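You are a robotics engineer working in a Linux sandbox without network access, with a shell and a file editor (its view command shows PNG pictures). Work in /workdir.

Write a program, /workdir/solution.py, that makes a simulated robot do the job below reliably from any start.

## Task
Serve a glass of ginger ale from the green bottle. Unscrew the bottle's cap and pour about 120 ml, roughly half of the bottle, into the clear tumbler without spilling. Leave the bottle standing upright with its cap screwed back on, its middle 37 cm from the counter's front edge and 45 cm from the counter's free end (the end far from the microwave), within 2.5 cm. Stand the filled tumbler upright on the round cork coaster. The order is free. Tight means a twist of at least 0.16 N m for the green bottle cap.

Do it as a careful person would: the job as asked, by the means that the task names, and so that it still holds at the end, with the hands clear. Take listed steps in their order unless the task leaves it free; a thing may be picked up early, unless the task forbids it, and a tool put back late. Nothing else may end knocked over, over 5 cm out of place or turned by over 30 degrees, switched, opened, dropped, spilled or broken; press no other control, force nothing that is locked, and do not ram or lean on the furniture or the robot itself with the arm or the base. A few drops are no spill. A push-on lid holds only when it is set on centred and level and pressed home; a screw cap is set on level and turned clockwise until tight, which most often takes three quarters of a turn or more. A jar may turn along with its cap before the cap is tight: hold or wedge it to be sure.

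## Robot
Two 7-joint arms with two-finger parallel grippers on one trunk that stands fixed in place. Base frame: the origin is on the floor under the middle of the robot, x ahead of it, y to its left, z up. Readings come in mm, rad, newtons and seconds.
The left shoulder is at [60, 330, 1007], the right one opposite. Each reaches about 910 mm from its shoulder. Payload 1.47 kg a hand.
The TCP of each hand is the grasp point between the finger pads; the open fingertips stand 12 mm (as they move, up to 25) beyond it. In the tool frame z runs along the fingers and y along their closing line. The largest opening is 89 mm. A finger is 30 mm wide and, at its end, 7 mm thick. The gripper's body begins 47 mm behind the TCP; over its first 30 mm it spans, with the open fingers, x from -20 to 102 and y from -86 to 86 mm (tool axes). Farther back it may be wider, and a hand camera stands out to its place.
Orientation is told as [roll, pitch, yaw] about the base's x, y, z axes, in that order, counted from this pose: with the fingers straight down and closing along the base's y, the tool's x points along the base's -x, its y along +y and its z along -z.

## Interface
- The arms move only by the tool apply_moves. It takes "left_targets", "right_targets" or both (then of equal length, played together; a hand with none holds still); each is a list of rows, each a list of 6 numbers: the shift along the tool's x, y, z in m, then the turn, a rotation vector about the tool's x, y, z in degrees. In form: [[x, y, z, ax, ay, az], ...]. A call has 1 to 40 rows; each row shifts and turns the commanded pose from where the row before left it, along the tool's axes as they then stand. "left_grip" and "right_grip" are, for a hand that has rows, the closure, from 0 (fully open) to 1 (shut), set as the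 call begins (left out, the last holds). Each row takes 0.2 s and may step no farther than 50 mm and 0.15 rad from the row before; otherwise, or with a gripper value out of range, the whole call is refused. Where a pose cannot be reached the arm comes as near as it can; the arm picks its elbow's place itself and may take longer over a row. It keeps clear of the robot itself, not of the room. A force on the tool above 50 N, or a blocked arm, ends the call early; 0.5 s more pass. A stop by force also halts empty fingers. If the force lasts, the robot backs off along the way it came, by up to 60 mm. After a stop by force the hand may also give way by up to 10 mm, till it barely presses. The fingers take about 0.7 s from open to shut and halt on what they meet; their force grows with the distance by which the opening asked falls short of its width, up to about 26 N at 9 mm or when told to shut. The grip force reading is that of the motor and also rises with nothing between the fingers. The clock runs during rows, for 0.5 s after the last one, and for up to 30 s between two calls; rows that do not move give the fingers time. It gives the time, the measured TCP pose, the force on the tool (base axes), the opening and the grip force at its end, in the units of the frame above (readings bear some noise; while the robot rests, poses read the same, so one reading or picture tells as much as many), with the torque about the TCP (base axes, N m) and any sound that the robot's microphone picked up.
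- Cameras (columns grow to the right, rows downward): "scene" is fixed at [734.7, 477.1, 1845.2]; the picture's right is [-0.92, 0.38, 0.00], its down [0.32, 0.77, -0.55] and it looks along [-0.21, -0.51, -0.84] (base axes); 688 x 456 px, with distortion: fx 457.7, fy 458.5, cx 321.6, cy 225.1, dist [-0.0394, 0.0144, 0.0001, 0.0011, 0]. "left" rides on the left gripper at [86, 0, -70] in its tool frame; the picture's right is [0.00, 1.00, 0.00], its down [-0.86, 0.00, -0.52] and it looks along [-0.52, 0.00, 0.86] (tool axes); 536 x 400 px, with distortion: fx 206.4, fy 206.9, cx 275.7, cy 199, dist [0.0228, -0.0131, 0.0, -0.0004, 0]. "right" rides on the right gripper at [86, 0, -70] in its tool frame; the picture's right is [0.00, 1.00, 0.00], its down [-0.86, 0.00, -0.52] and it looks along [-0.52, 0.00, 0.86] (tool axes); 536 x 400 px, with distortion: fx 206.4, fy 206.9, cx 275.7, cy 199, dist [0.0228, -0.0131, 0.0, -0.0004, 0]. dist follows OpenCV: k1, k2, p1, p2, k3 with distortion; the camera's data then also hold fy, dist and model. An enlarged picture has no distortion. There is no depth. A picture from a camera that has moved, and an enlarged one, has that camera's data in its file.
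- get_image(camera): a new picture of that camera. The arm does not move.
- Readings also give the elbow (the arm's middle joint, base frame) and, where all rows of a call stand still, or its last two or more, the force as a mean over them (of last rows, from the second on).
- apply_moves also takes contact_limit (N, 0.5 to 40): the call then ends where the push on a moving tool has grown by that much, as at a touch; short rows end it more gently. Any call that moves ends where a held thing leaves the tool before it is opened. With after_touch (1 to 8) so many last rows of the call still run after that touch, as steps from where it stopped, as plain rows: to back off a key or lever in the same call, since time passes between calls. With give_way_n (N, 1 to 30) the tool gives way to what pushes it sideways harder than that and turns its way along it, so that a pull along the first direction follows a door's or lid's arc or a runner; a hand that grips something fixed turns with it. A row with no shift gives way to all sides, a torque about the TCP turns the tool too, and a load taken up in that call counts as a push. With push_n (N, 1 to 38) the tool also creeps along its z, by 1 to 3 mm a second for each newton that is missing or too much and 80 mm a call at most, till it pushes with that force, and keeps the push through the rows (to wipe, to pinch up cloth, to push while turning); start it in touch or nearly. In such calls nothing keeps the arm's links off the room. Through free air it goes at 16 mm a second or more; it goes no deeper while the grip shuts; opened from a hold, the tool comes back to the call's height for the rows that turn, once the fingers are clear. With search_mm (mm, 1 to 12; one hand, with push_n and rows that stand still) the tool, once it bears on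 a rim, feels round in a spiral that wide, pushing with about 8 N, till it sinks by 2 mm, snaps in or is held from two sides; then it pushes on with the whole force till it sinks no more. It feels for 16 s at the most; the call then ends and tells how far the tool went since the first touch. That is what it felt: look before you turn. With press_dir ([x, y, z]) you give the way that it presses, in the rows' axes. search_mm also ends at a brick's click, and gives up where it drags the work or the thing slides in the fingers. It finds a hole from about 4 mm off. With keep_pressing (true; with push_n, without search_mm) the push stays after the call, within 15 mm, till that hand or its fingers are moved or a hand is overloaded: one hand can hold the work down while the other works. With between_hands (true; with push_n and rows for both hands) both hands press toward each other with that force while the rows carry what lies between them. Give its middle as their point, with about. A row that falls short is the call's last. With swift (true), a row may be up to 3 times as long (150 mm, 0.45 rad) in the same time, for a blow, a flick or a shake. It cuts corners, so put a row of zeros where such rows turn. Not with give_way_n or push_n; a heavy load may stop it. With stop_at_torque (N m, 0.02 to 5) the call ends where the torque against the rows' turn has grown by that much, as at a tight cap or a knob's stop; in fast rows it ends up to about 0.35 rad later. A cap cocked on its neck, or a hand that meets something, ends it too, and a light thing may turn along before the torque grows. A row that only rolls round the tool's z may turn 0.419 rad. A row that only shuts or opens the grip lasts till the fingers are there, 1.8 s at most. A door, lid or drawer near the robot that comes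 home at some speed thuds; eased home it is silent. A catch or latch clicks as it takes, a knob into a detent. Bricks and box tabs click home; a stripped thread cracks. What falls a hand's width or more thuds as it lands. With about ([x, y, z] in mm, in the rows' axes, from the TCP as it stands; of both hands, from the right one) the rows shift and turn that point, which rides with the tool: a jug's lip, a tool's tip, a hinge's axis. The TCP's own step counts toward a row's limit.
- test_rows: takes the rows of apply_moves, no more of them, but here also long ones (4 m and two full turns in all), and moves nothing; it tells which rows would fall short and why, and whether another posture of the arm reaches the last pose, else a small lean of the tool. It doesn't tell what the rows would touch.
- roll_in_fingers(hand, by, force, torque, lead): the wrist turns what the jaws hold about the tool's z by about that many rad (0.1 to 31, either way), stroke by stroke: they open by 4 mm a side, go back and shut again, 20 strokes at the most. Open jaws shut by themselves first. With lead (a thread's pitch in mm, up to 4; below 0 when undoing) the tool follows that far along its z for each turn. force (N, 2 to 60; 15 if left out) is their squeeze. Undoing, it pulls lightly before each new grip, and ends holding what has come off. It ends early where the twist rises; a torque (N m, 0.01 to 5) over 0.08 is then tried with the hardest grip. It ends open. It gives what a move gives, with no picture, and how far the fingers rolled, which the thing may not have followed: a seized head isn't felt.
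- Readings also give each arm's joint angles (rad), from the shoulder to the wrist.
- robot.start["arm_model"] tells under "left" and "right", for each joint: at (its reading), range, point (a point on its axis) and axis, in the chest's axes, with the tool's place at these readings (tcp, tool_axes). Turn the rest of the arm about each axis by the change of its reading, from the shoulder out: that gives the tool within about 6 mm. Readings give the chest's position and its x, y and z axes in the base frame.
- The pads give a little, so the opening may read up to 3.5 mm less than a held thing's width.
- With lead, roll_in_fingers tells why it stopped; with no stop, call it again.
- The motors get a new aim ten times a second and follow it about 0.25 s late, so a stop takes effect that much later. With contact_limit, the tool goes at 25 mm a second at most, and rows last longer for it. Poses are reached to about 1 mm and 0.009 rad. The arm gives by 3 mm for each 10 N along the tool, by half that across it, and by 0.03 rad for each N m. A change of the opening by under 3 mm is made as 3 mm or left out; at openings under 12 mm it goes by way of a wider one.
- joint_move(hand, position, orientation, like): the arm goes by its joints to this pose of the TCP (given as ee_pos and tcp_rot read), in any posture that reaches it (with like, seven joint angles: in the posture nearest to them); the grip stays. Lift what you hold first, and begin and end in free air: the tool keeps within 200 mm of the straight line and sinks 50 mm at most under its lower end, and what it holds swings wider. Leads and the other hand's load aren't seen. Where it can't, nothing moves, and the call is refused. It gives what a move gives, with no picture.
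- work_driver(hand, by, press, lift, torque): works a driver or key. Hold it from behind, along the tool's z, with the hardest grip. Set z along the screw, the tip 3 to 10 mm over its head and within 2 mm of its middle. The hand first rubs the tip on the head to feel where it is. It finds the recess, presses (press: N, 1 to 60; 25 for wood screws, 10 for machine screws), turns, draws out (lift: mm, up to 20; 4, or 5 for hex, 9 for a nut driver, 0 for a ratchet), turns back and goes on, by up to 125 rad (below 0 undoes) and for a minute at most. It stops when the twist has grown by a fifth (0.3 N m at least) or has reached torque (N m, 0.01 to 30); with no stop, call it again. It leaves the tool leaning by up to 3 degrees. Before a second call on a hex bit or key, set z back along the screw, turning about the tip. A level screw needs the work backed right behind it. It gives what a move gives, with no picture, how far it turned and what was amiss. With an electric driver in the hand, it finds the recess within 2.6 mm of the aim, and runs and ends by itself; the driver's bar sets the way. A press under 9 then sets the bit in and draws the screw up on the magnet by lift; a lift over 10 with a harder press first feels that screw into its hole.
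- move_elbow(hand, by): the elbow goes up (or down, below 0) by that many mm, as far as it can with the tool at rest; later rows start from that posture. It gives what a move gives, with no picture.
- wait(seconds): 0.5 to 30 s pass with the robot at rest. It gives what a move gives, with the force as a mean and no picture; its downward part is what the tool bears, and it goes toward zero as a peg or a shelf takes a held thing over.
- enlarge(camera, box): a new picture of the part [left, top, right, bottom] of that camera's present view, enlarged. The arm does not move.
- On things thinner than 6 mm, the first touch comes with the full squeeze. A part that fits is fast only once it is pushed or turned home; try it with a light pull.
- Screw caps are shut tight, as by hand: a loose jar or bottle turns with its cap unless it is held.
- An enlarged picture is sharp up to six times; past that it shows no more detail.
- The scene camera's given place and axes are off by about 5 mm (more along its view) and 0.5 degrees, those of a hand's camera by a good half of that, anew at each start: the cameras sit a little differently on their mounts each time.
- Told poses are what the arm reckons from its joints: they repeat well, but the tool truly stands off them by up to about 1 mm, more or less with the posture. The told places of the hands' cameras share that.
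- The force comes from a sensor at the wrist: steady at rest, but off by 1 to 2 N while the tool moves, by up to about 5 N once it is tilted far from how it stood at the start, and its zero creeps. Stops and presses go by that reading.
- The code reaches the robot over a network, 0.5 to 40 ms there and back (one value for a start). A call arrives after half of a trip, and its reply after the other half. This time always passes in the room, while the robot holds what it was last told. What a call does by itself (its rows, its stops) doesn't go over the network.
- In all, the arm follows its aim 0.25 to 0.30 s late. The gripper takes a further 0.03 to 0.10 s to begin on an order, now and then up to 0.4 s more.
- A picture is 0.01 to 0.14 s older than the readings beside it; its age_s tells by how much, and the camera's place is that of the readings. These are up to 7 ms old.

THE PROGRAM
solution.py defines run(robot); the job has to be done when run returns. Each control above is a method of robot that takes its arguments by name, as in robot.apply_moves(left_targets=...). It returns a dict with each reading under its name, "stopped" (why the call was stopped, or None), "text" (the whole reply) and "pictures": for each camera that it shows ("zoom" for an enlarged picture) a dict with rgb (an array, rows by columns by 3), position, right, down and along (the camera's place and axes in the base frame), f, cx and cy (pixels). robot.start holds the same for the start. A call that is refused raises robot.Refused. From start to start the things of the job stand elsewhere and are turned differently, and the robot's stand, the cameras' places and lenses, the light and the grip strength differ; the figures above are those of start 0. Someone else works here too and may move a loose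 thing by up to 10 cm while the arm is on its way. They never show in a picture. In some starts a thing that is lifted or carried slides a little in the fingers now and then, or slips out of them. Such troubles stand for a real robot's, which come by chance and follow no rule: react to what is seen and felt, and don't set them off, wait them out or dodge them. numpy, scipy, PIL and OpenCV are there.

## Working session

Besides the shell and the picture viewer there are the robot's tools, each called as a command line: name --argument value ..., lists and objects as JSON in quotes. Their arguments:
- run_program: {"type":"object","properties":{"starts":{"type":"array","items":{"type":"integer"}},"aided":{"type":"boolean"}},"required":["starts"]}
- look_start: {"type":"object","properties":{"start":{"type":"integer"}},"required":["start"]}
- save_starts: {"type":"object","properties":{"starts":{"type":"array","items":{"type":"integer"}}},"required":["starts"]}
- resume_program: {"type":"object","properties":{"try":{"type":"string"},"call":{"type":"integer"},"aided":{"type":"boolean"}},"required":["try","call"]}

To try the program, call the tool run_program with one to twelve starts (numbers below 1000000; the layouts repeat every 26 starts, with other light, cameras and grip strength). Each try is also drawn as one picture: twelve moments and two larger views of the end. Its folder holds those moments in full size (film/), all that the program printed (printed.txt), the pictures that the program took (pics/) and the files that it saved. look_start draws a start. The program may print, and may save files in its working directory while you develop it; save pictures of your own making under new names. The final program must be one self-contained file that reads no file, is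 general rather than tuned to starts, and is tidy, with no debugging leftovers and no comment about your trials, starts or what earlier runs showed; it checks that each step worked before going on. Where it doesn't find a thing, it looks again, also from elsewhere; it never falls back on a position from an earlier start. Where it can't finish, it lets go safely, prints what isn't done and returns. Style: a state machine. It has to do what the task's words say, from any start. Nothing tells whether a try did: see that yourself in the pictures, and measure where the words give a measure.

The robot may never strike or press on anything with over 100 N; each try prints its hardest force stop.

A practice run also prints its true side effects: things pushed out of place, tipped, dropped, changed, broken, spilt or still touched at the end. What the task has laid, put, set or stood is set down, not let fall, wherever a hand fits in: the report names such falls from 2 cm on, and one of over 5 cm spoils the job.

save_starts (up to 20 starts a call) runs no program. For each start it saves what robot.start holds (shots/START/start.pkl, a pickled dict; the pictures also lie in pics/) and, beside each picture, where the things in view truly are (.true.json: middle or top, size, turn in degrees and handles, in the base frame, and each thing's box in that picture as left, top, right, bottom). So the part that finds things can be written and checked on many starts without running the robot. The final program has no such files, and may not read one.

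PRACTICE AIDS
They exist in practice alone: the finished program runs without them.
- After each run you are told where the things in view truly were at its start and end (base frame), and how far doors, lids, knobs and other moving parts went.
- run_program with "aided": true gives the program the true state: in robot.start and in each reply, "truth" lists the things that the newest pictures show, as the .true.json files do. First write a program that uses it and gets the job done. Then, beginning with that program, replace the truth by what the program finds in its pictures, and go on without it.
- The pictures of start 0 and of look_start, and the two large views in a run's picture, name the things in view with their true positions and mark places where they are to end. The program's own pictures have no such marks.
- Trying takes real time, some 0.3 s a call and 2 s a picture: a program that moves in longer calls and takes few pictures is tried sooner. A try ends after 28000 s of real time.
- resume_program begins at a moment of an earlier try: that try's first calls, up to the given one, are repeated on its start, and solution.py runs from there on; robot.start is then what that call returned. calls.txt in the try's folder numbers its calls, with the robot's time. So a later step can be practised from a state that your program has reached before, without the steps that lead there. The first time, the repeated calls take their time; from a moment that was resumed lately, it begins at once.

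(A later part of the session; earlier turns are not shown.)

View /workdir/my/sheet0.png

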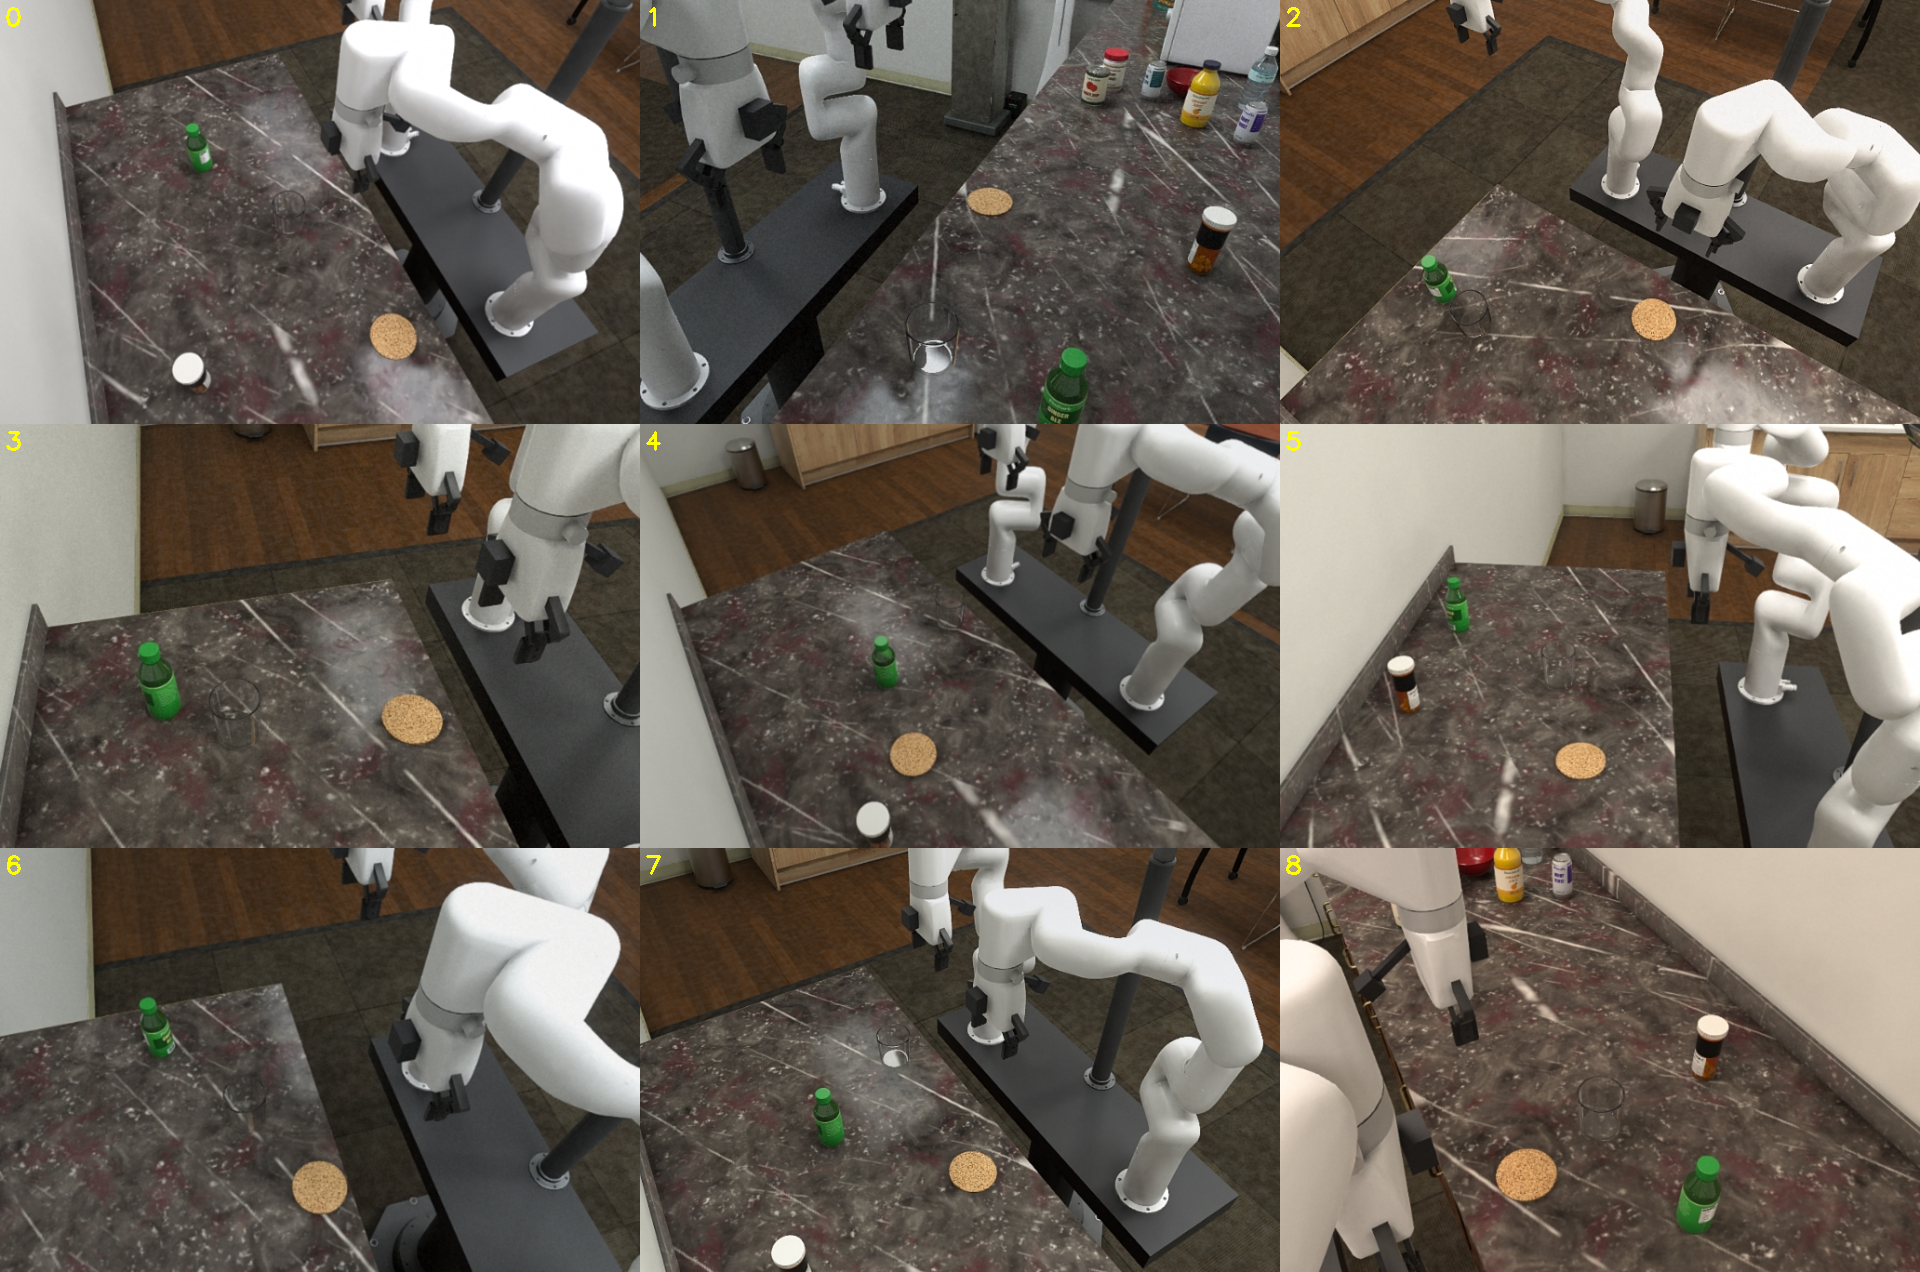

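View /workdir/my/sheet1.png

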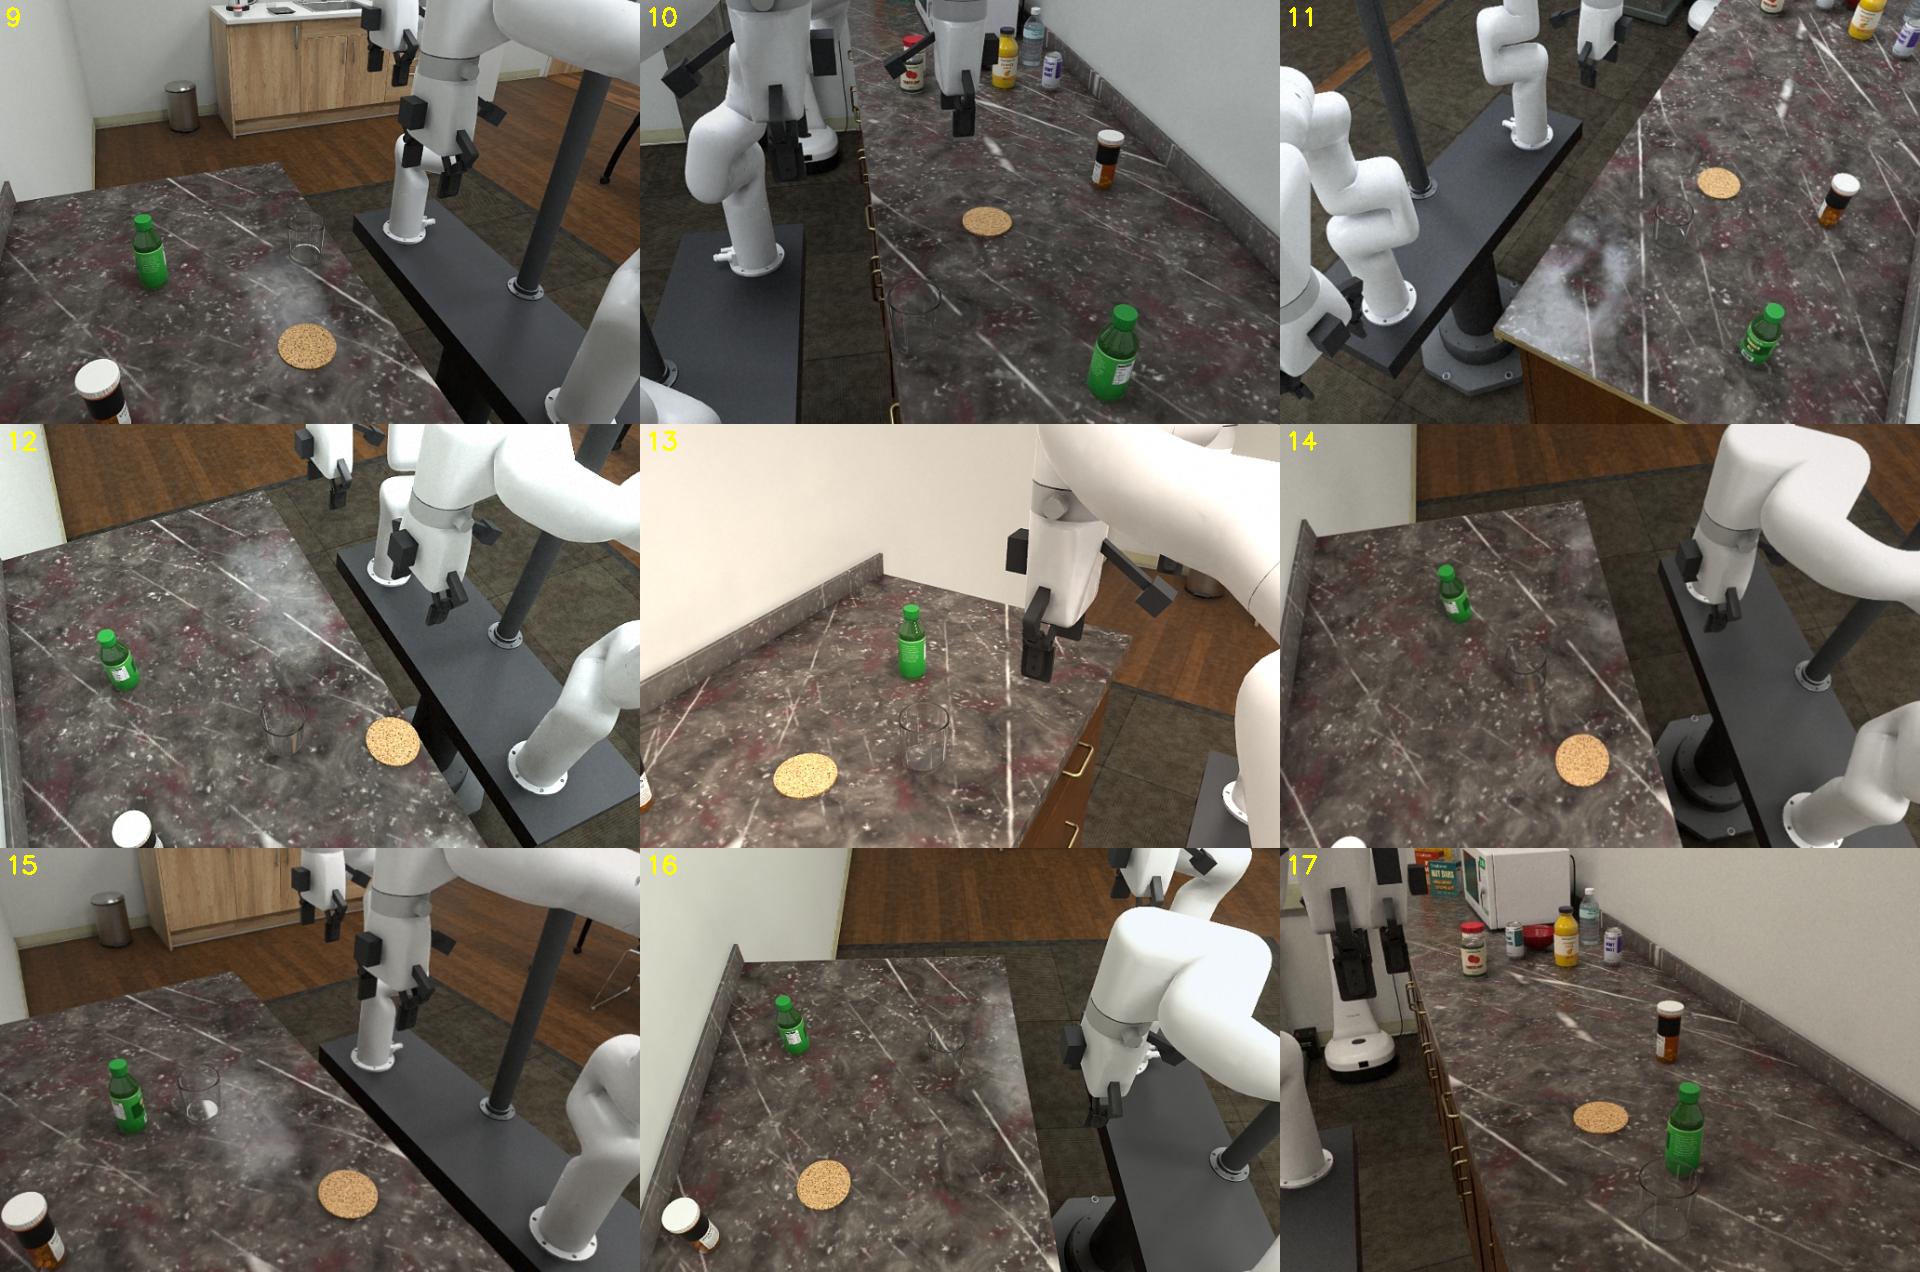

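View /workdir/my/sheet2.png

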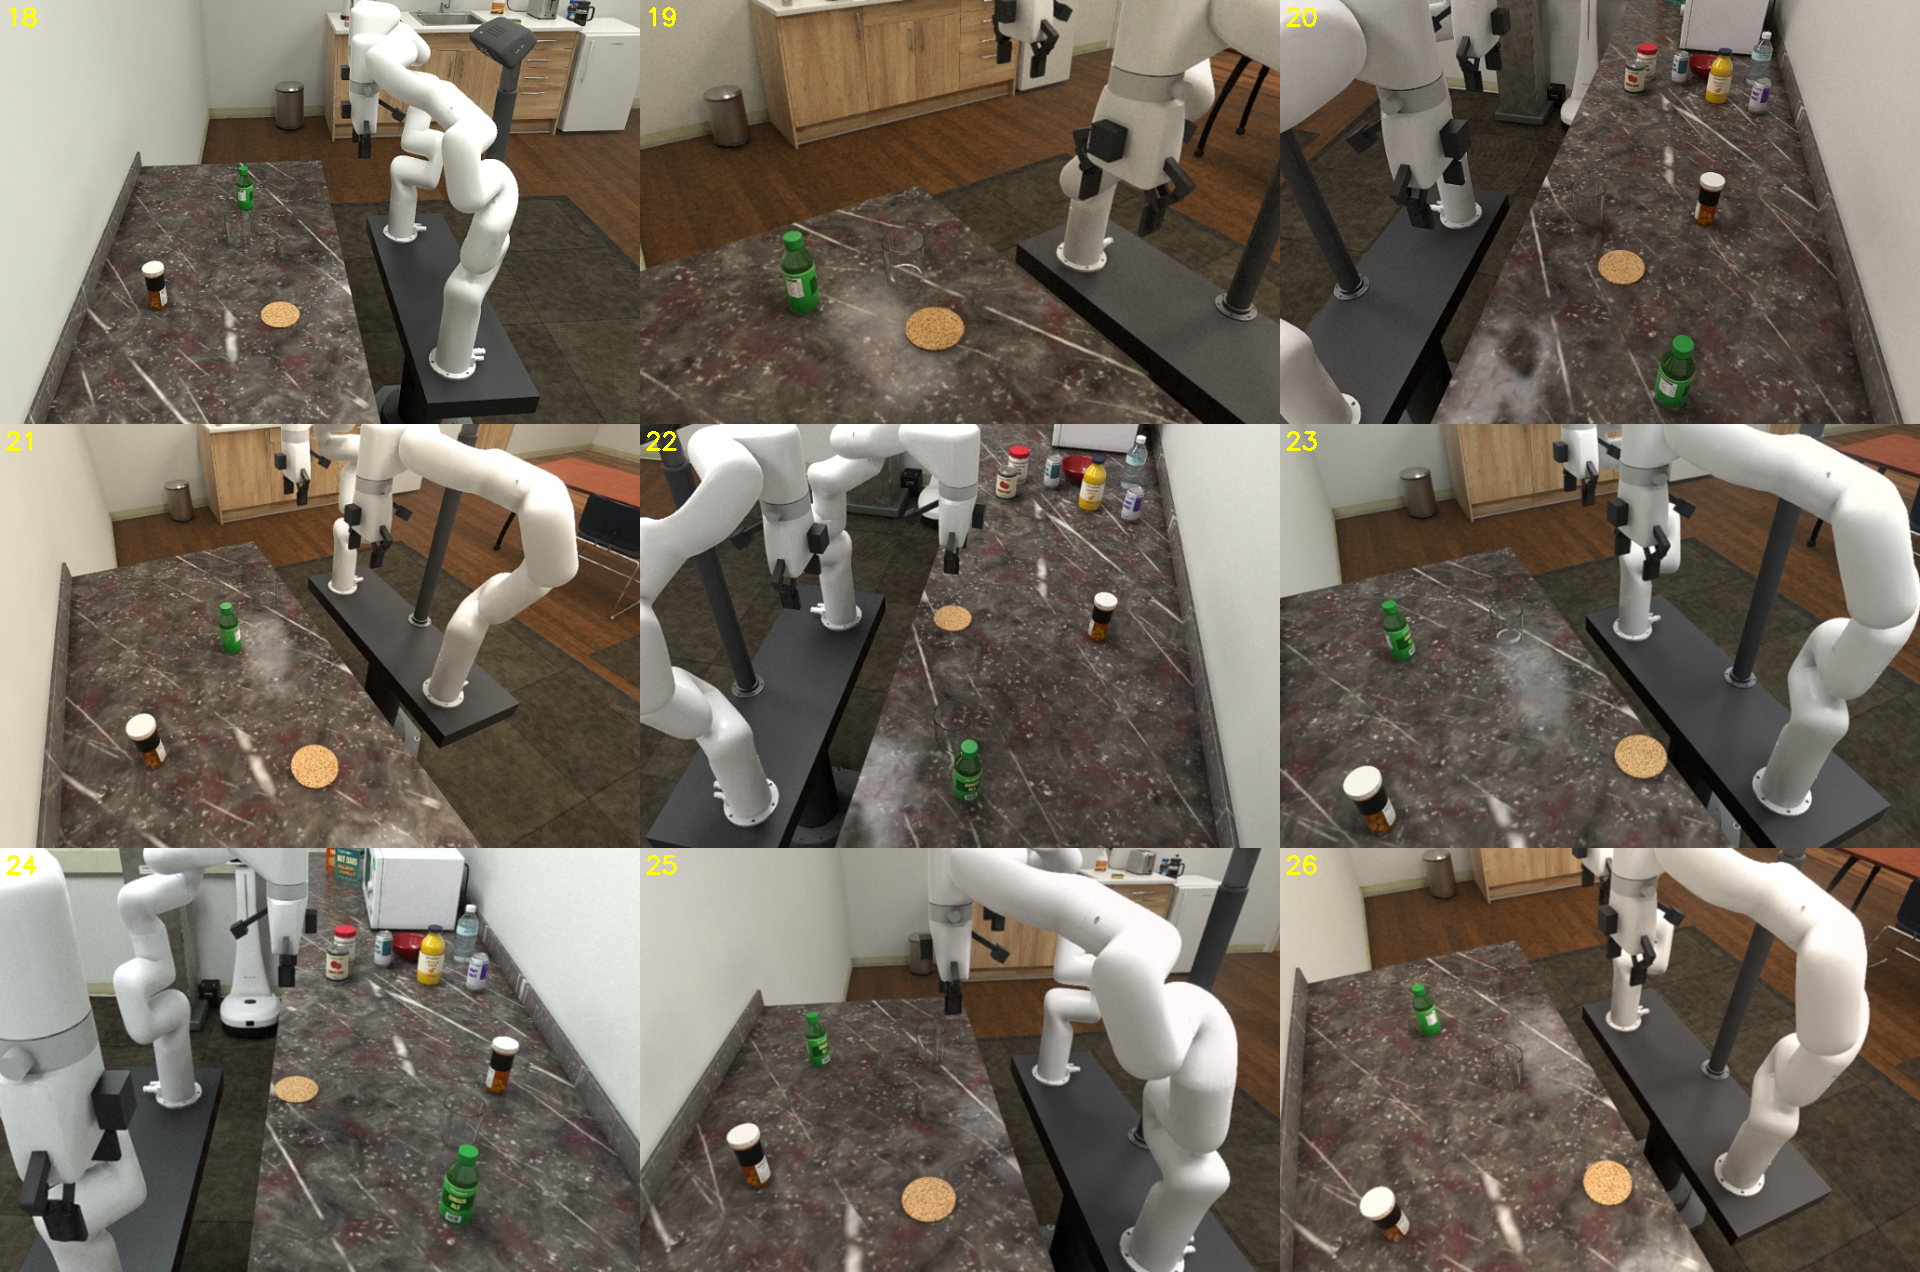

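```bash
cd /workdir; python3 -c "
import pickle,json,numpy as np,cv2
ims=[]
for s in [1,2,3,10,12,21]:
  for c in ['right','left']:
    d=pickle.load(open(f'shots/{s}/start.pkl','rb'))
    im=d['pictures'][c]['rgb'][:,:,::-1].copy()
    cv2.putText(im,str(s)+c,(5,25),0,0.8,(0,255,255),2)
    ims.append(im)
cv2.imwrite(f'my/sheet_h.png',np.vstack([np.hstack(ims[i*4:i*4+4]) for i in range(3)]))
"

```

```text
(no output)
```

View /workdir/my/sheet_h.png

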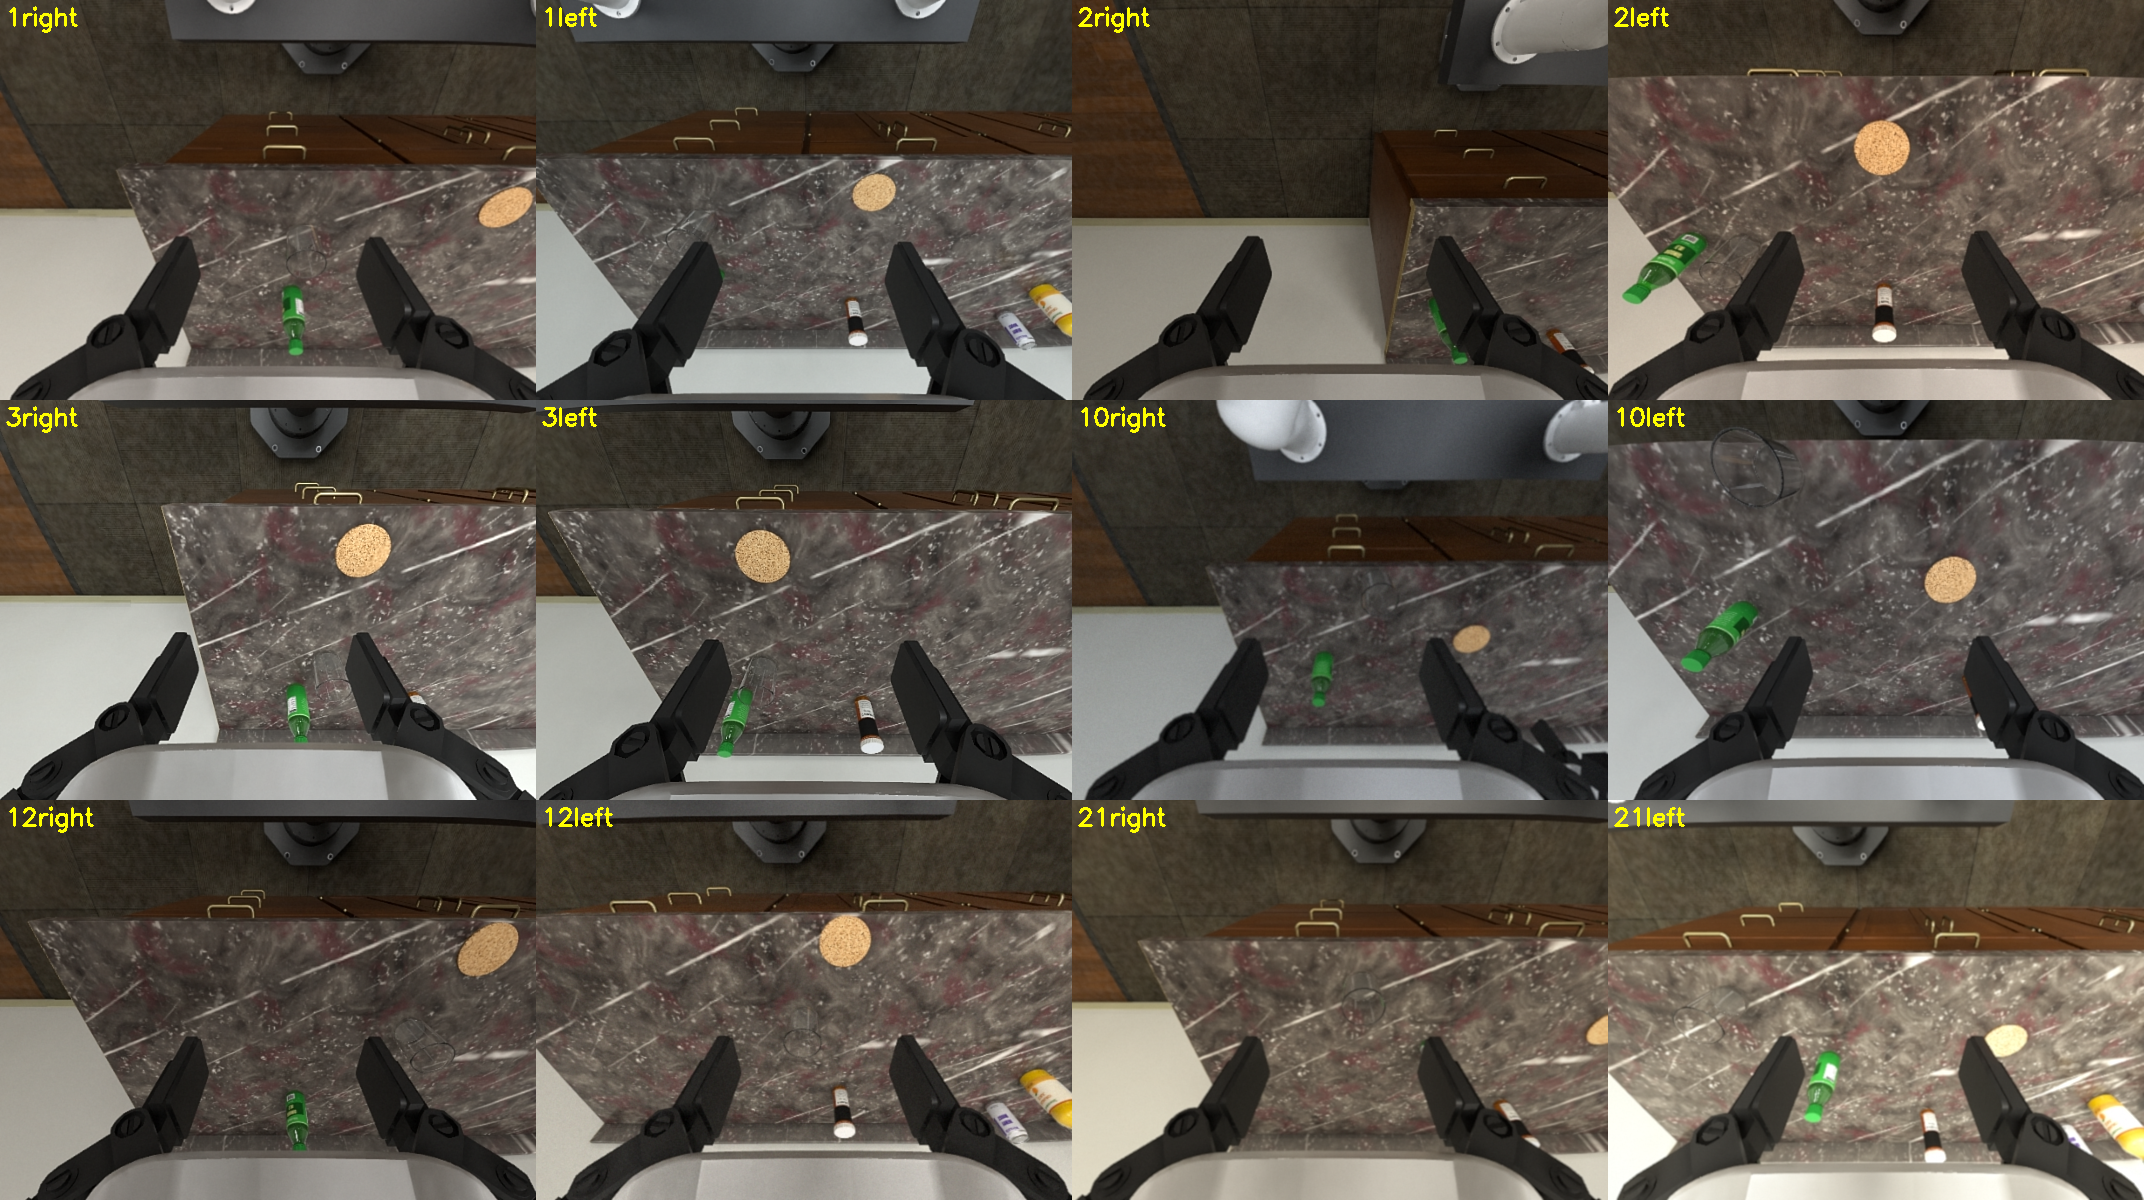

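look_start --start 3

```text
clock: 0.0
left_ee_pos: [363.9, 144.5, 1227.8]
left_tcp_rot: [0.002, 0.0, 0.002]
left_ft_force: [0.0, 0.0, 0.0]
left_ft_torque: [0.0, 0.0, 0.0]
left_width: 88.8
left_finger_force: 0.1
left_joint angles: [0.894, -0.278, -0.258, 1.548, -0.073, 1.862, -2.517]
left_elbow: [51.0, 363.2, 1303.0]
right_ee_pos: [375.7, -109.7, 1227.7]
right_tcp_rot: [0.0, 0.0, 0.0]
right_ft_force: [0.0, 0.0, 0.0]
right_ft_torque: [0.0, 0.0, 0.0]
right_width: 88.8
right_finger_force: 0.1
right_joint angles: [0.75, -0.171, -0.117, 1.459, -0.021, 1.855, -2.512]
right_elbow: [65.0, -334.0, 1305.0]
chest position: [-0.2, -0.2, 1007.1]
chest axes: [[1.0, 0.0, 0.0], [0.0, 1.0, 0.0], [0.0, 0.0, 1.0]]
pictures: runs/003_start3/pics/000_scene.png, runs/003_start3/pics/000_right.png, runs/003_start3/pics/000_left.png
```

View /workdir/runs/003_start3/pics/000_scene.png

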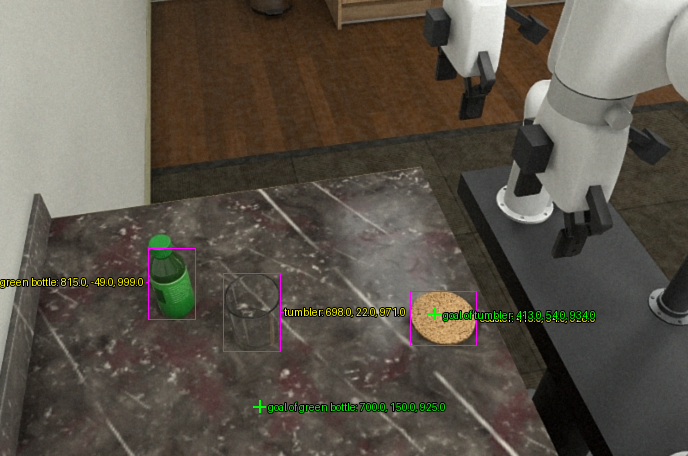

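```bash
mkdir -p /workdir/dev; cd /workdir/dev; cat > lib0.py <<'EOF'
import numpy as np, cv2, pickle, json, time
from scipy.spatial.transform import Rotation as Rot
np.set_printoptions(precision=3, suppress=True, linewidth=160)
R0 = np.diag([-1.0, 1.0, -1.0])
UP = np.array([0, 0, 1.0])
def rotv(v): return Rot.from_rotvec(np.asarray(v, float)).as_matrix()
def logr(R): return Rot.from_matrix(R).as_rotvec()
def from_rpy(r): return Rot.from_euler('xyz', r).as_matrix() @ R0
def to_rpy(R):
    import warnings
    with warnings.catch_warnings():
        warnings.simplefilter('ignore')
        return Rot.from_matrix(R @ R0).as_euler('xyz')
def side_R(yaw, pitch):
    """fingers point along yaw, pitch below level, camera up (degrees)"""
    y, p = np.radians([yaw, pitch])
    f = np.array([np.cos(y), np.sin(y), 0])
    z = f*np.cos(p) - UP*np.sin(p)
    x = f*np.sin(p) + UP*np.cos(p)
    return np.column_stack([x, np.cross(z, x), z])
class Kin:
    def __init__(s, m, chest):
        s.at = np.array(m['at']); s.rng = np.array(m['range'])
        s.pt = np.array(m['point']) + chest
        s.ax = np.array(m['axis']); s.ax /= np.linalg.norm(s.ax, axis=1)[:, None]
        s.tcp = np.array(m['tcp']) + chest
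        s.R = Rot.from_matrix(np.array(m['tool_axes']).T).as_matrix()
    def fk(s, q):
        R = np.eye(3); t = np.zeros(3); P = []; A = []
        for i in range(7):
            P.append(R @ s.pt[i] + t); A.append(R @ s.ax[i])
            a = s.ax[i]; d = q[i]-s.at[i]
            K = np.array([[0,-a[2],a[1]],[a[2],0,-a[0]],[-a[1],a[0],0]])
            Q = np.eye(3) + np.sin(d)*K + (1-np.cos(d))*K@K
            t = t + R @ (s.pt[i] - Q @ s.pt[i]); R = R @ Q
        return R @ s.tcp + t, R @ s.R, np.array(P), np.array(A)
    def ik(s, p, R, q0, it=60, margin=0.05):
        q = np.array(q0, float)
        for _ in range(it):
            pp, RR, P, A = s.fk(q)
            e = np.r_[(p-pp)/300, logr(R @ RR.T)]
            if np.abs(e).max() < 1e-3: return q
            J = np.vstack([np.cross(A, pp-P).T/300, A.T])
            dq = J.T @ np.linalg.solve(J@J.T + 1e-3*np.eye(6), e)
            dq *= min(1, 0.4/np.abs(dq).max())
            q = np.clip(q+dq, s.rng[:,0]+margin, s.rng[:,1]-margin)
        return None
class Bot:
    def __init__(s, robot):
        s.r = robot; s.last = robot.start; s.n = 0; s.truth = {}
        s.note(robot.start)
    def note(s, rep):
        if 'left_ee_pos' in rep: s.last = rep
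        for t in rep.get('truth', []) or []:
            s.truth[t['name']] = t
        return rep
    def pose(s, h): return np.array(s.last[h+'_ee_pos'], float), from_rpy(s.last[h+'_tcp_rot'])
    def q(s, h): return np.array(s.last[h+'_joint angles'])
    def rows(s, h, way, step=30, turn=0.1):
        p, R = s.pose(h); out = []
        for p1, R1 in way:
            p1 = np.array(p1, float)
            w = logr(R.T @ R1)
            n = max(1, int(np.ceil(max(np.linalg.norm(p1-p)/step, np.linalg.norm(w)/turn))))
            for i in range(n):
                Ri = R @ rotv(w*i/n)
                out.append([float(v) for v in np.r_[Ri.T @ (p1-p)/n/1000, np.degrees(w/n)]])
            p, R = p1, R1
        return out
    def move(s, h, p, R=None, step=30, turn=0.1, grip=None, **kw):
        if R is None: R = s.pose(h)[1]
        return s.path(h, [(p, R)], step, turn, grip, **kw)
    def path(s, h, way, step=30, turn=0.1, grip=None, **kw):
        rows = s.rows(h, way, step, turn)
        if grip is not None: kw[h+'_grip'] = grip
        for i in range(0, len(rows), 40):
            rep = s.note(s.r.apply_moves(**{h+'_targets': rows[i:i+40]}, **kw))
            if rep['stopped']: break
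        pp, RR = s.pose(h)
        print('move', h, 'to', np.array(way[-1][0]), 'err', pp-way[-1][0], np.degrees(logr(RR @ way[-1][1].T)), 'q', s.q(h), 'F', rep[h+'_ft_force'], rep[h+'_ft_torque'], 'w', rep[h+'_width'], 'stop', rep['stopped'], 't', rep['clock'])
        return rep
    def grip(s, h, g, n=1):
        rep = s.note(s.r.apply_moves(**{h+'_targets': [[0]*6]*n, h+'_grip': g}))
        print('grip', h, g, rep[h+'_width'], rep[h+'_finger_force'], rep[h+'_ft_force'], rep[h+'_ft_torque'], rep['stopped'], 't', rep['clock'])
        return rep
    def jmove(s, h, p, R, like=None):
        kw = {} if like is None else {'like': [float(v) for v in like]}
        rep = s.note(s.r.joint_move(hand=h, position=[float(v) for v in p], orientation=[float(v) for v in to_rpy(R)], **kw))
        pp, RR = s.pose(h)
        print('jmove', h, 'to', np.array(p), 'err', pp-p, np.degrees(logr(RR @ R.T)), 'q', s.q(h), 'like', like, 'stop', rep['stopped'], 't', rep['clock'])
        return rep
    def save(s, name, pic, rep=None):
        d = dict(pic); d['state'] = {k: v for k, v in s.last.items() if k not in ('pictures', 'text')}
        d['truth'] = dict(s.truth)
        pickle.dump(d, open(name+'.pkl', 'wb'))
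        return pic
    def shot(s, cam, name=None):
        rep = s.note(s.r.get_image(camera=cam))
        pic = rep['pictures'][cam]
        if name: s.save(name, pic)
        return pic
    def zoom(s, cam, box, name=None):
        rep = s.note(s.r.enlarge(camera=cam, box=[int(round(v)) for v in box]))
        pic = rep['pictures']['zoom']
        if name: s.save(name, pic)
        return pic
def project(pic, P):
    d = np.atleast_2d(np.asarray(P, float)) - pic['position']
    z = d @ pic['along']; x = d @ pic['right']/z; y = d @ pic['down']/z
    if pic.get('dist') is not None:
        k1,k2,p1,p2,k3 = pic['dist']; r2 = x*x+y*y; k = 1+k1*r2+k2*r2*r2+k3*r2**3
        x, y = x*k+2*p1*x*y+p2*(r2+2*x*x), y*k+p1*(r2+2*y*y)+2*p2*x*y
    return np.column_stack([pic['f']*x+pic['cx'], pic.get('fy', pic['f'])*y+pic['cy']])
def box_round(pic, P, r):
    c = project(pic, P)[0]; z = (np.asarray(P)-pic['position']) @ pic['along']
    h = r*pic['f']/z
    H, W = pic['rgb'].shape[:2]
    return [max(0,c[0]-h), max(0,c[1]-h), min(W,c[0]+h), min(H,c[1]+h)]
EOF
cat > ws.py <<'EOF'
from lib0 import *
d=pickle.load(open('../shots/0/start.pkl','rb'))
K=Kin(d['arm_model']['right'],np.array(d['chest position']))
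rng=np.random.default_rng(0)
for P,yaw in [((699,-309,985),0),((699,-309,985),30),((699,-309,985),60),((699,-309,985),-30),((520,0,985),60),((520,0,985),90),((520,0,985),30),((903,-285,985),5),((815,-49,985),25)]:
    R=side_R(yaw,0); sols=[]
    for i in range(150):
        q=K.ik(np.array(P,float),R,rng.uniform(K.rng[:,0],K.rng[:,1])*0.8)
        if q is None: continue
        _,_,PP,A=K.fk(q)
        if PP[3,2]>1080 and PP[4,2]>990 and q[1]>-0.8 and abs(q[0])<1.6 and abs(q[2])<1.6: sols.append((PP[4,2],PP[3],q))
    sols.sort(key=lambda t:-t[0])
    print(P,yaw,len(sols))
    for s in sols[::max(1,len(sols)//5)]: print('   ',round(s[0]),s[1].round(),s[2].round(2))
EOF
python3 ws.py
python3 -c "
import json
for s in range(26):
    T={}
    for c in ['scene','left','right']:
        for t in json.load(open(f'../shots/{s}/pics/000_{c}.true.json'))['things']:
            T.setdefault(t['name'],t)
    c=T['counter top']['top']; x0,y0=c[0]-355,c[1]-670
    print(s,(x0,y0),[(n,int(T[n]['centre'][0]-x0),int(T[n]['centre'][1]-y0)) for n in ['green bottle','tumbler','coaster']], set(T)-{'green bottle','tumbler','coaster','counter top'})
"
```

```text
(699, -309, 985) 0 0
(699, -309, 985) 30 13
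    1060 [ 174. -564. 1152.] [-1.32  1.02  1.4   2.03  2.16  0.37  3.  ]
    1060 [ 174. -564. 1152.] [-1.32  1.02  1.4   2.03  2.16  0.37  3.  ]
    1060 [ 178. -498. 1223.] [-1.2   0.67  1.16  2.09  2.17  0.65 -3.  ]
    1059 [ 181. -465. 1243.] [-1.09  0.55  1.01  2.1   2.2   0.76 -2.92]
    1057 [ 185. -431. 1257.] [-0.92  0.44  0.81  2.12  2.23  0.86 -2.83]
    1056 [ 188. -413. 1263.] [-0.79  0.39  0.66  2.13  2.25  0.91 -2.79]
    1016 [ 233. -124. 1136.] [ 1.07  1.09 -1.4   2.25  2.83  1.6  -1.99]
(699, -309, 985) 60 21
    1040 [ 237. -432. 1223.] [-0.61  0.59  0.33  1.79  1.58  1.31 -2.37]
    1039 [ 245. -409. 1226.] [-0.43  0.57  0.11  1.79  1.66  1.4  -2.37]
    1039 [ 219. -487. 1204.] [-0.94  0.71  0.78  1.8   1.38  1.08 -2.36]
    1036 [ 276. -324. 1212.] [ 0.18  0.66 -0.65  1.81  1.96  1.72 -2.3 ]
    1031 [ 294. -274. 1183.] [ 0.42  0.83 -0.99  1.83  2.17  1.91 -2.22]
    1010 [ 319. -203. 1081.] [ 0.64  1.28 -1.38  1.89  2.72  2.21 -1.9 ]
(699, -309, 985) -30 17
    1060 [ 160.  -63. 1094.] [ 1.4   1.26 -1.53  1.97 -1.98  0.16 -3.  ]
    1060 [ 165. -135. 1206.] [ 1.3   0.77 -1.22  2.06 -2.01  0.59  2.94]
    1057 [ 175. -186. 1241.] [ 1.14  0.55 -0.98  2.08 -2.08  0.79  2.82]
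    1056 [ 181. -215. 1254.] [ 0.98  0.46 -0.79  2.1  -2.12  0.88  2.76]
    1047 [ 211. -336. 1264.] [-0.21  0.37  0.52  2.15 -2.3   1.23  2.53]
    1037 [ 233. -421. 1231.] [-0.73  0.62  1.1   2.18 -2.47  1.45  2.33]
(520, 0, 985) 60 10
    1060 [ 218. -472. 1215.] [-0.98  0.76  1.47  2.35  2.33  0.6   3.  ]
    1060 [ 180. -397. 1271.] [-0.89  0.41  1.33  2.4   2.33  0.84 -3.  ]
    1057 [ 142. -319. 1293.] [-0.27  0.12  0.67  2.44  2.38  1.05 -2.8 ]
    1055 [ 135. -301. 1294.] [ 0.32  0.09  0.08  2.45  2.4   1.1  -2.75]
    1054 [ 128. -287. 1294.] [ 0.86  0.1  -0.47  2.45  2.41  1.13 -2.72]
(520, 0, 985) 90 17
    1046 [ 219. -363. 1257.] [-0.41  0.43  0.68  2.12  1.59  1.23 -2.5 ]
    1046 [ 228. -404. 1241.] [-0.65  0.55  0.97  2.13  1.48  1.07 -2.49]
    1045 [ 230. -411. 1237.] [-0.68  0.58  1.01  2.13  1.46  1.05 -2.49]
    1045 [ 203. -288. 1265.] [ 0.34  0.35 -0.16  2.13  1.76  1.49 -2.47]
    1044 [ 240. -452. 1210.] [-0.82  0.74  1.21  2.13  1.33  0.87 -2.46]
    1038 [ 179. -161. 1221.] [ 1.19  0.68 -1.15  2.16  2.09  1.93 -2.34]
(520, 0, 985) 30 2
    1060 [ 116. -302. 1298.] [-0.31  0.05  0.98  2.51 -2.96  0.98  3.  ]
    1057 [ 148. -343. 1291.] [-0.78  0.23  1.44  2.51 -2.98  1.01  2.83]
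(903, -285, 985) 5 0
(815, -49, 985) 25 16
    1060 [ 299. -304. 1183.] [0.02 0.77 0.42 1.44 2.96 0.57 3.  ]
    1060 [ 299. -304. 1183.] [0.02 0.77 0.42 1.44 2.96 0.57 3.  ]
    1060 [ 280. -253. 1192.] [ 0.34  0.72  0.    1.46  2.97  0.61 -3.  ]
    1058 [ 306. -326. 1174.] [-0.1   0.82  0.6   1.43  2.95  0.56  2.88]
    1048 [ 324. -375. 1138.] [-0.33  1.01  0.95  1.41  2.96  0.51  2.54]
    1035 [ 332. -402. 1104.] [-0.43  1.16  1.15  1.4   2.98  0.48  2.29]
0 (330.0, -700.0) [('green bottle', 369, 391), ('tumbler', 215, 653), ('coaster', 108, 1001)] set()
1 (380.0, -550.0) [('green bottle', 368, 355), ('tumbler', 164, 370), ('coaster', 87, 794)] set()
2 (380.0, -550.0) [('green bottle', 334, 118), ('tumbler', 350, 228), ('coaster', 118, 553)] set()
3 (330.0, -300.0) [('green bottle', 485, 251), ('tumbler', 368, 322), ('coaster', 83, 354)] set()
4 (380.0, -600.0) [('green bottle', 327, 585), ('tumbler', 82, 509), ('coaster', 378, 786)] {'green bottle cap'}
5 (330.0, -700.0) [('green bottle', 573, 415), ('tumbler', 271, 622), ('coaster', 194, 877)] set()
6 (380.0, -550.0) [('green bottle', 304, 133), ('tumbler', 158, 344), ('coaster', 60, 519)] set()
7 (330.0, -600.0) [('green bottle', 341, 541), ('tumbler', 111, 402), ('coaster', 123, 773)] {'green bottle cap'}
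8 (380.0, -600.0) [('green bottle', 317, 367), ('tumbler', 279, 593), ('coaster', 124, 564)] {'green bottle cap'}
9 (380.0, -550.0) [('green bottle', 400, 435), ('tumbler', 88, 458), ('coaster', 172, 692)] set()
10 (330.0, -550.0) [('green bottle', 299, 262), ('tumbler', 43, 402), ('coaster', 229, 691)] {'green bottle cap'}
11 (380.0, -350.0) [('green bottle', 465, 183), ('tumbler', 224, 362), ('coaster', 268, 569)] set()
12 (330.0, -600.0) [('green bottle', 486, 488), ('tumbler', 240, 735), ('coaster', 56, 820)] set()
13 (380.0, -550.0) [('green bottle', 356, 403), ('tumbler', 199, 615), ('coaster', 343, 741)] set()
14 (380.0, -550.0) [('green bottle', 349, 329), ('tumbler', 217, 521), ('coaster', 144, 712)] set()
15 (330.0, -700.0) [('green bottle', 426, 526), ('tumbler', 294, 555), ('coaster', 146, 858)] set()
16 (380.0, -550.0) [('green bottle', 517, 310), ('tumbler', 179, 372), ('coaster', 421, 651)] set()
17 (380.0, -550.0) [('green bottle', 310, 415), ('tumbler', 224, 309), ('coaster', 241, 588)] set()
18 (330.0, -600.0) [('green bottle', 298, 356), ('tumbler', 315, 560), ('coaster', 201, 910)] {'green bottle cap'}
19 (380.0, -600.0) [('green bottle', 395, 267), ('tumbler', 208, 300), ('coaster', 230, 441)] set()
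20 (330.0, -500.0) [('green bottle', 379, 286), ('tumbler', 151, 703), ('coaster', 255, 554)] {'green bottle cap'}
21 (380.0, -550.0) [('green bottle', 271, 617), ('tumbler', 98, 434), ('coaster', 214, 1041)] {'green bottle cap'}
22 (330.0, -550.0) [('green bottle', 225, 238), ('tumbler', 175, 351), ('coaster', 106, 739)] {'green bottle cap', 'pill bottle cap'}
23 (330.0, -700.0) [('green bottle', 416, 422), ('tumbler', 164, 474), ('coaster', 52, 923)] set()
24 (330.0, -700.0) [('green bottle', 353, 456), ('tumbler', 399, 656), ('coaster', 65, 812)] set()
25 (330.0, -600.0) [('green bottle', 455, 399), ('tumbler', 149, 402), ('coaster', 193, 883)] {'green bottle cap'}
```

```bash
cd /workdir/dev; cat > mk.sh <<'EOF'
#!/bin/bash
cat "$@" > /workdir/solution.py; python3 -m py_compile /workdir/solution.py && echo ok
EOF
chmod +x mk.sh
cat > e1.py <<'EOF'

def run(robot):
    b = Bot(robot)
    print(robot.start['truth'])
    T = b.truth
    B = np.array(T['green bottle']['centre']); G = np.array(T['tumbler']['centre']); C = np.array(T['coaster']['centre'])
    P = robot.start['pictures']
    b.zoom('scene', box_round(P['scene'], B, 100), 'z_scene_b')
    b.zoom('scene', box_round(P['scene'], G, 100), 'z_scene_g')
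    b.zoom('left', box_round(P['left'], G, 90), 'z_left_g')
    rep = b.note(robot.wait(seconds=2)); print({k: v for k, v in rep.items() if k not in ('pictures',)})
    for i in range(4):
        rep = b.note(robot.wait(seconds=[0.5, 2, 5, 10][i])); print(rep['text'])
    KR = Kin(robot.start['arm_model']['right'], np.array(robot.start['chest position']))
    # left: tumbler from above
    rep = b.move('left', G + [0, 0, 160], R0)
    print(rep['text'], rep['pictures'].keys())
    pic = b.shot('left', 'l_above')
    b.zoom('left', box_round(pic, G+[0,0,20], 70), 'z_left_g2')
    b.move('left', G + [0, 0, 25], R0, contact_limit=5)
    b.grip('left', 1)
    rep = b.note(robot.wait(seconds=2)); print(rep['left_ft_force'], rep['left_ft_torque'])
    b.move('left', G + [0, 0, 45], R0, step=10)
    for i in range(3):
        rep = b.note(robot.wait(seconds=2)); print(rep['left_ft_force'], rep['left_ft_torque'])
    b.move('left', [C[0], C[1], G[2]+45], R0)
    b.move('left', [C[0], C[1], G[2]+20], R0, step=3, contact_limit=3)
    b.grip('left', 0)
    b.move('left', [C[0], C[1], G[2]+200], R0)
    R = side_R(55, 5)
    pre = np.array([B[0], B[1], 985]) - 100*R[:, 2]
    q = KR.ik(pre+[0,0,130], R, [-0.43, 0.57, 0.11, 1.79, 1.66, 1.4, -2.37])
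    print(robot.test_rows(right_targets=b.rows('right', [(pre+[0,0,130], R)], 200, 1))['text'])
    b.jmove('right', pre+[0,0,130], R, q)
    pic = b.shot('scene', 's_pre')
    b.zoom('scene', box_round(pic, pre+[0,0,130]-120*R[:,2], 250), 'z_hand')
    b.move('right', pre, R)
    b.shot('right', 'r_pre')
    b.move('right', [B[0], B[1], 985], R, contact_limit=5)
    b.grip('right', 1)
    rep = b.note(robot.wait(seconds=2)); print(rep['right_ft_force'], rep['right_ft_torque'])
    b.move('right', [B[0], B[1], 1005], R, step=10)
    for i in range(3):
        rep = b.note(robot.wait(seconds=2)); print(rep['right_ft_force'], rep['right_ft_torque'])
    b.shot('right', 'r_held')
    R = side_R(85, 5)
    b.move('right', [520, 0, 1005], R)
    b.move('right', [520, 0, 975], R, step=3, contact_limit=3)
    pic = b.shot('scene', 's_station')
    b.zoom('scene', box_round(pic, [520, -100, 1000], 250), 'z_hand2')
    b.move('left', [520, 0, 1200], from_rpy([0,0,0]))
    pic = b.shot('left', 'l_station')
    b.zoom('left', [100, 50, 400, 300], 'z_left_station')
EOF
./mk.sh lib0.py e1.py
```

```text
ok
```

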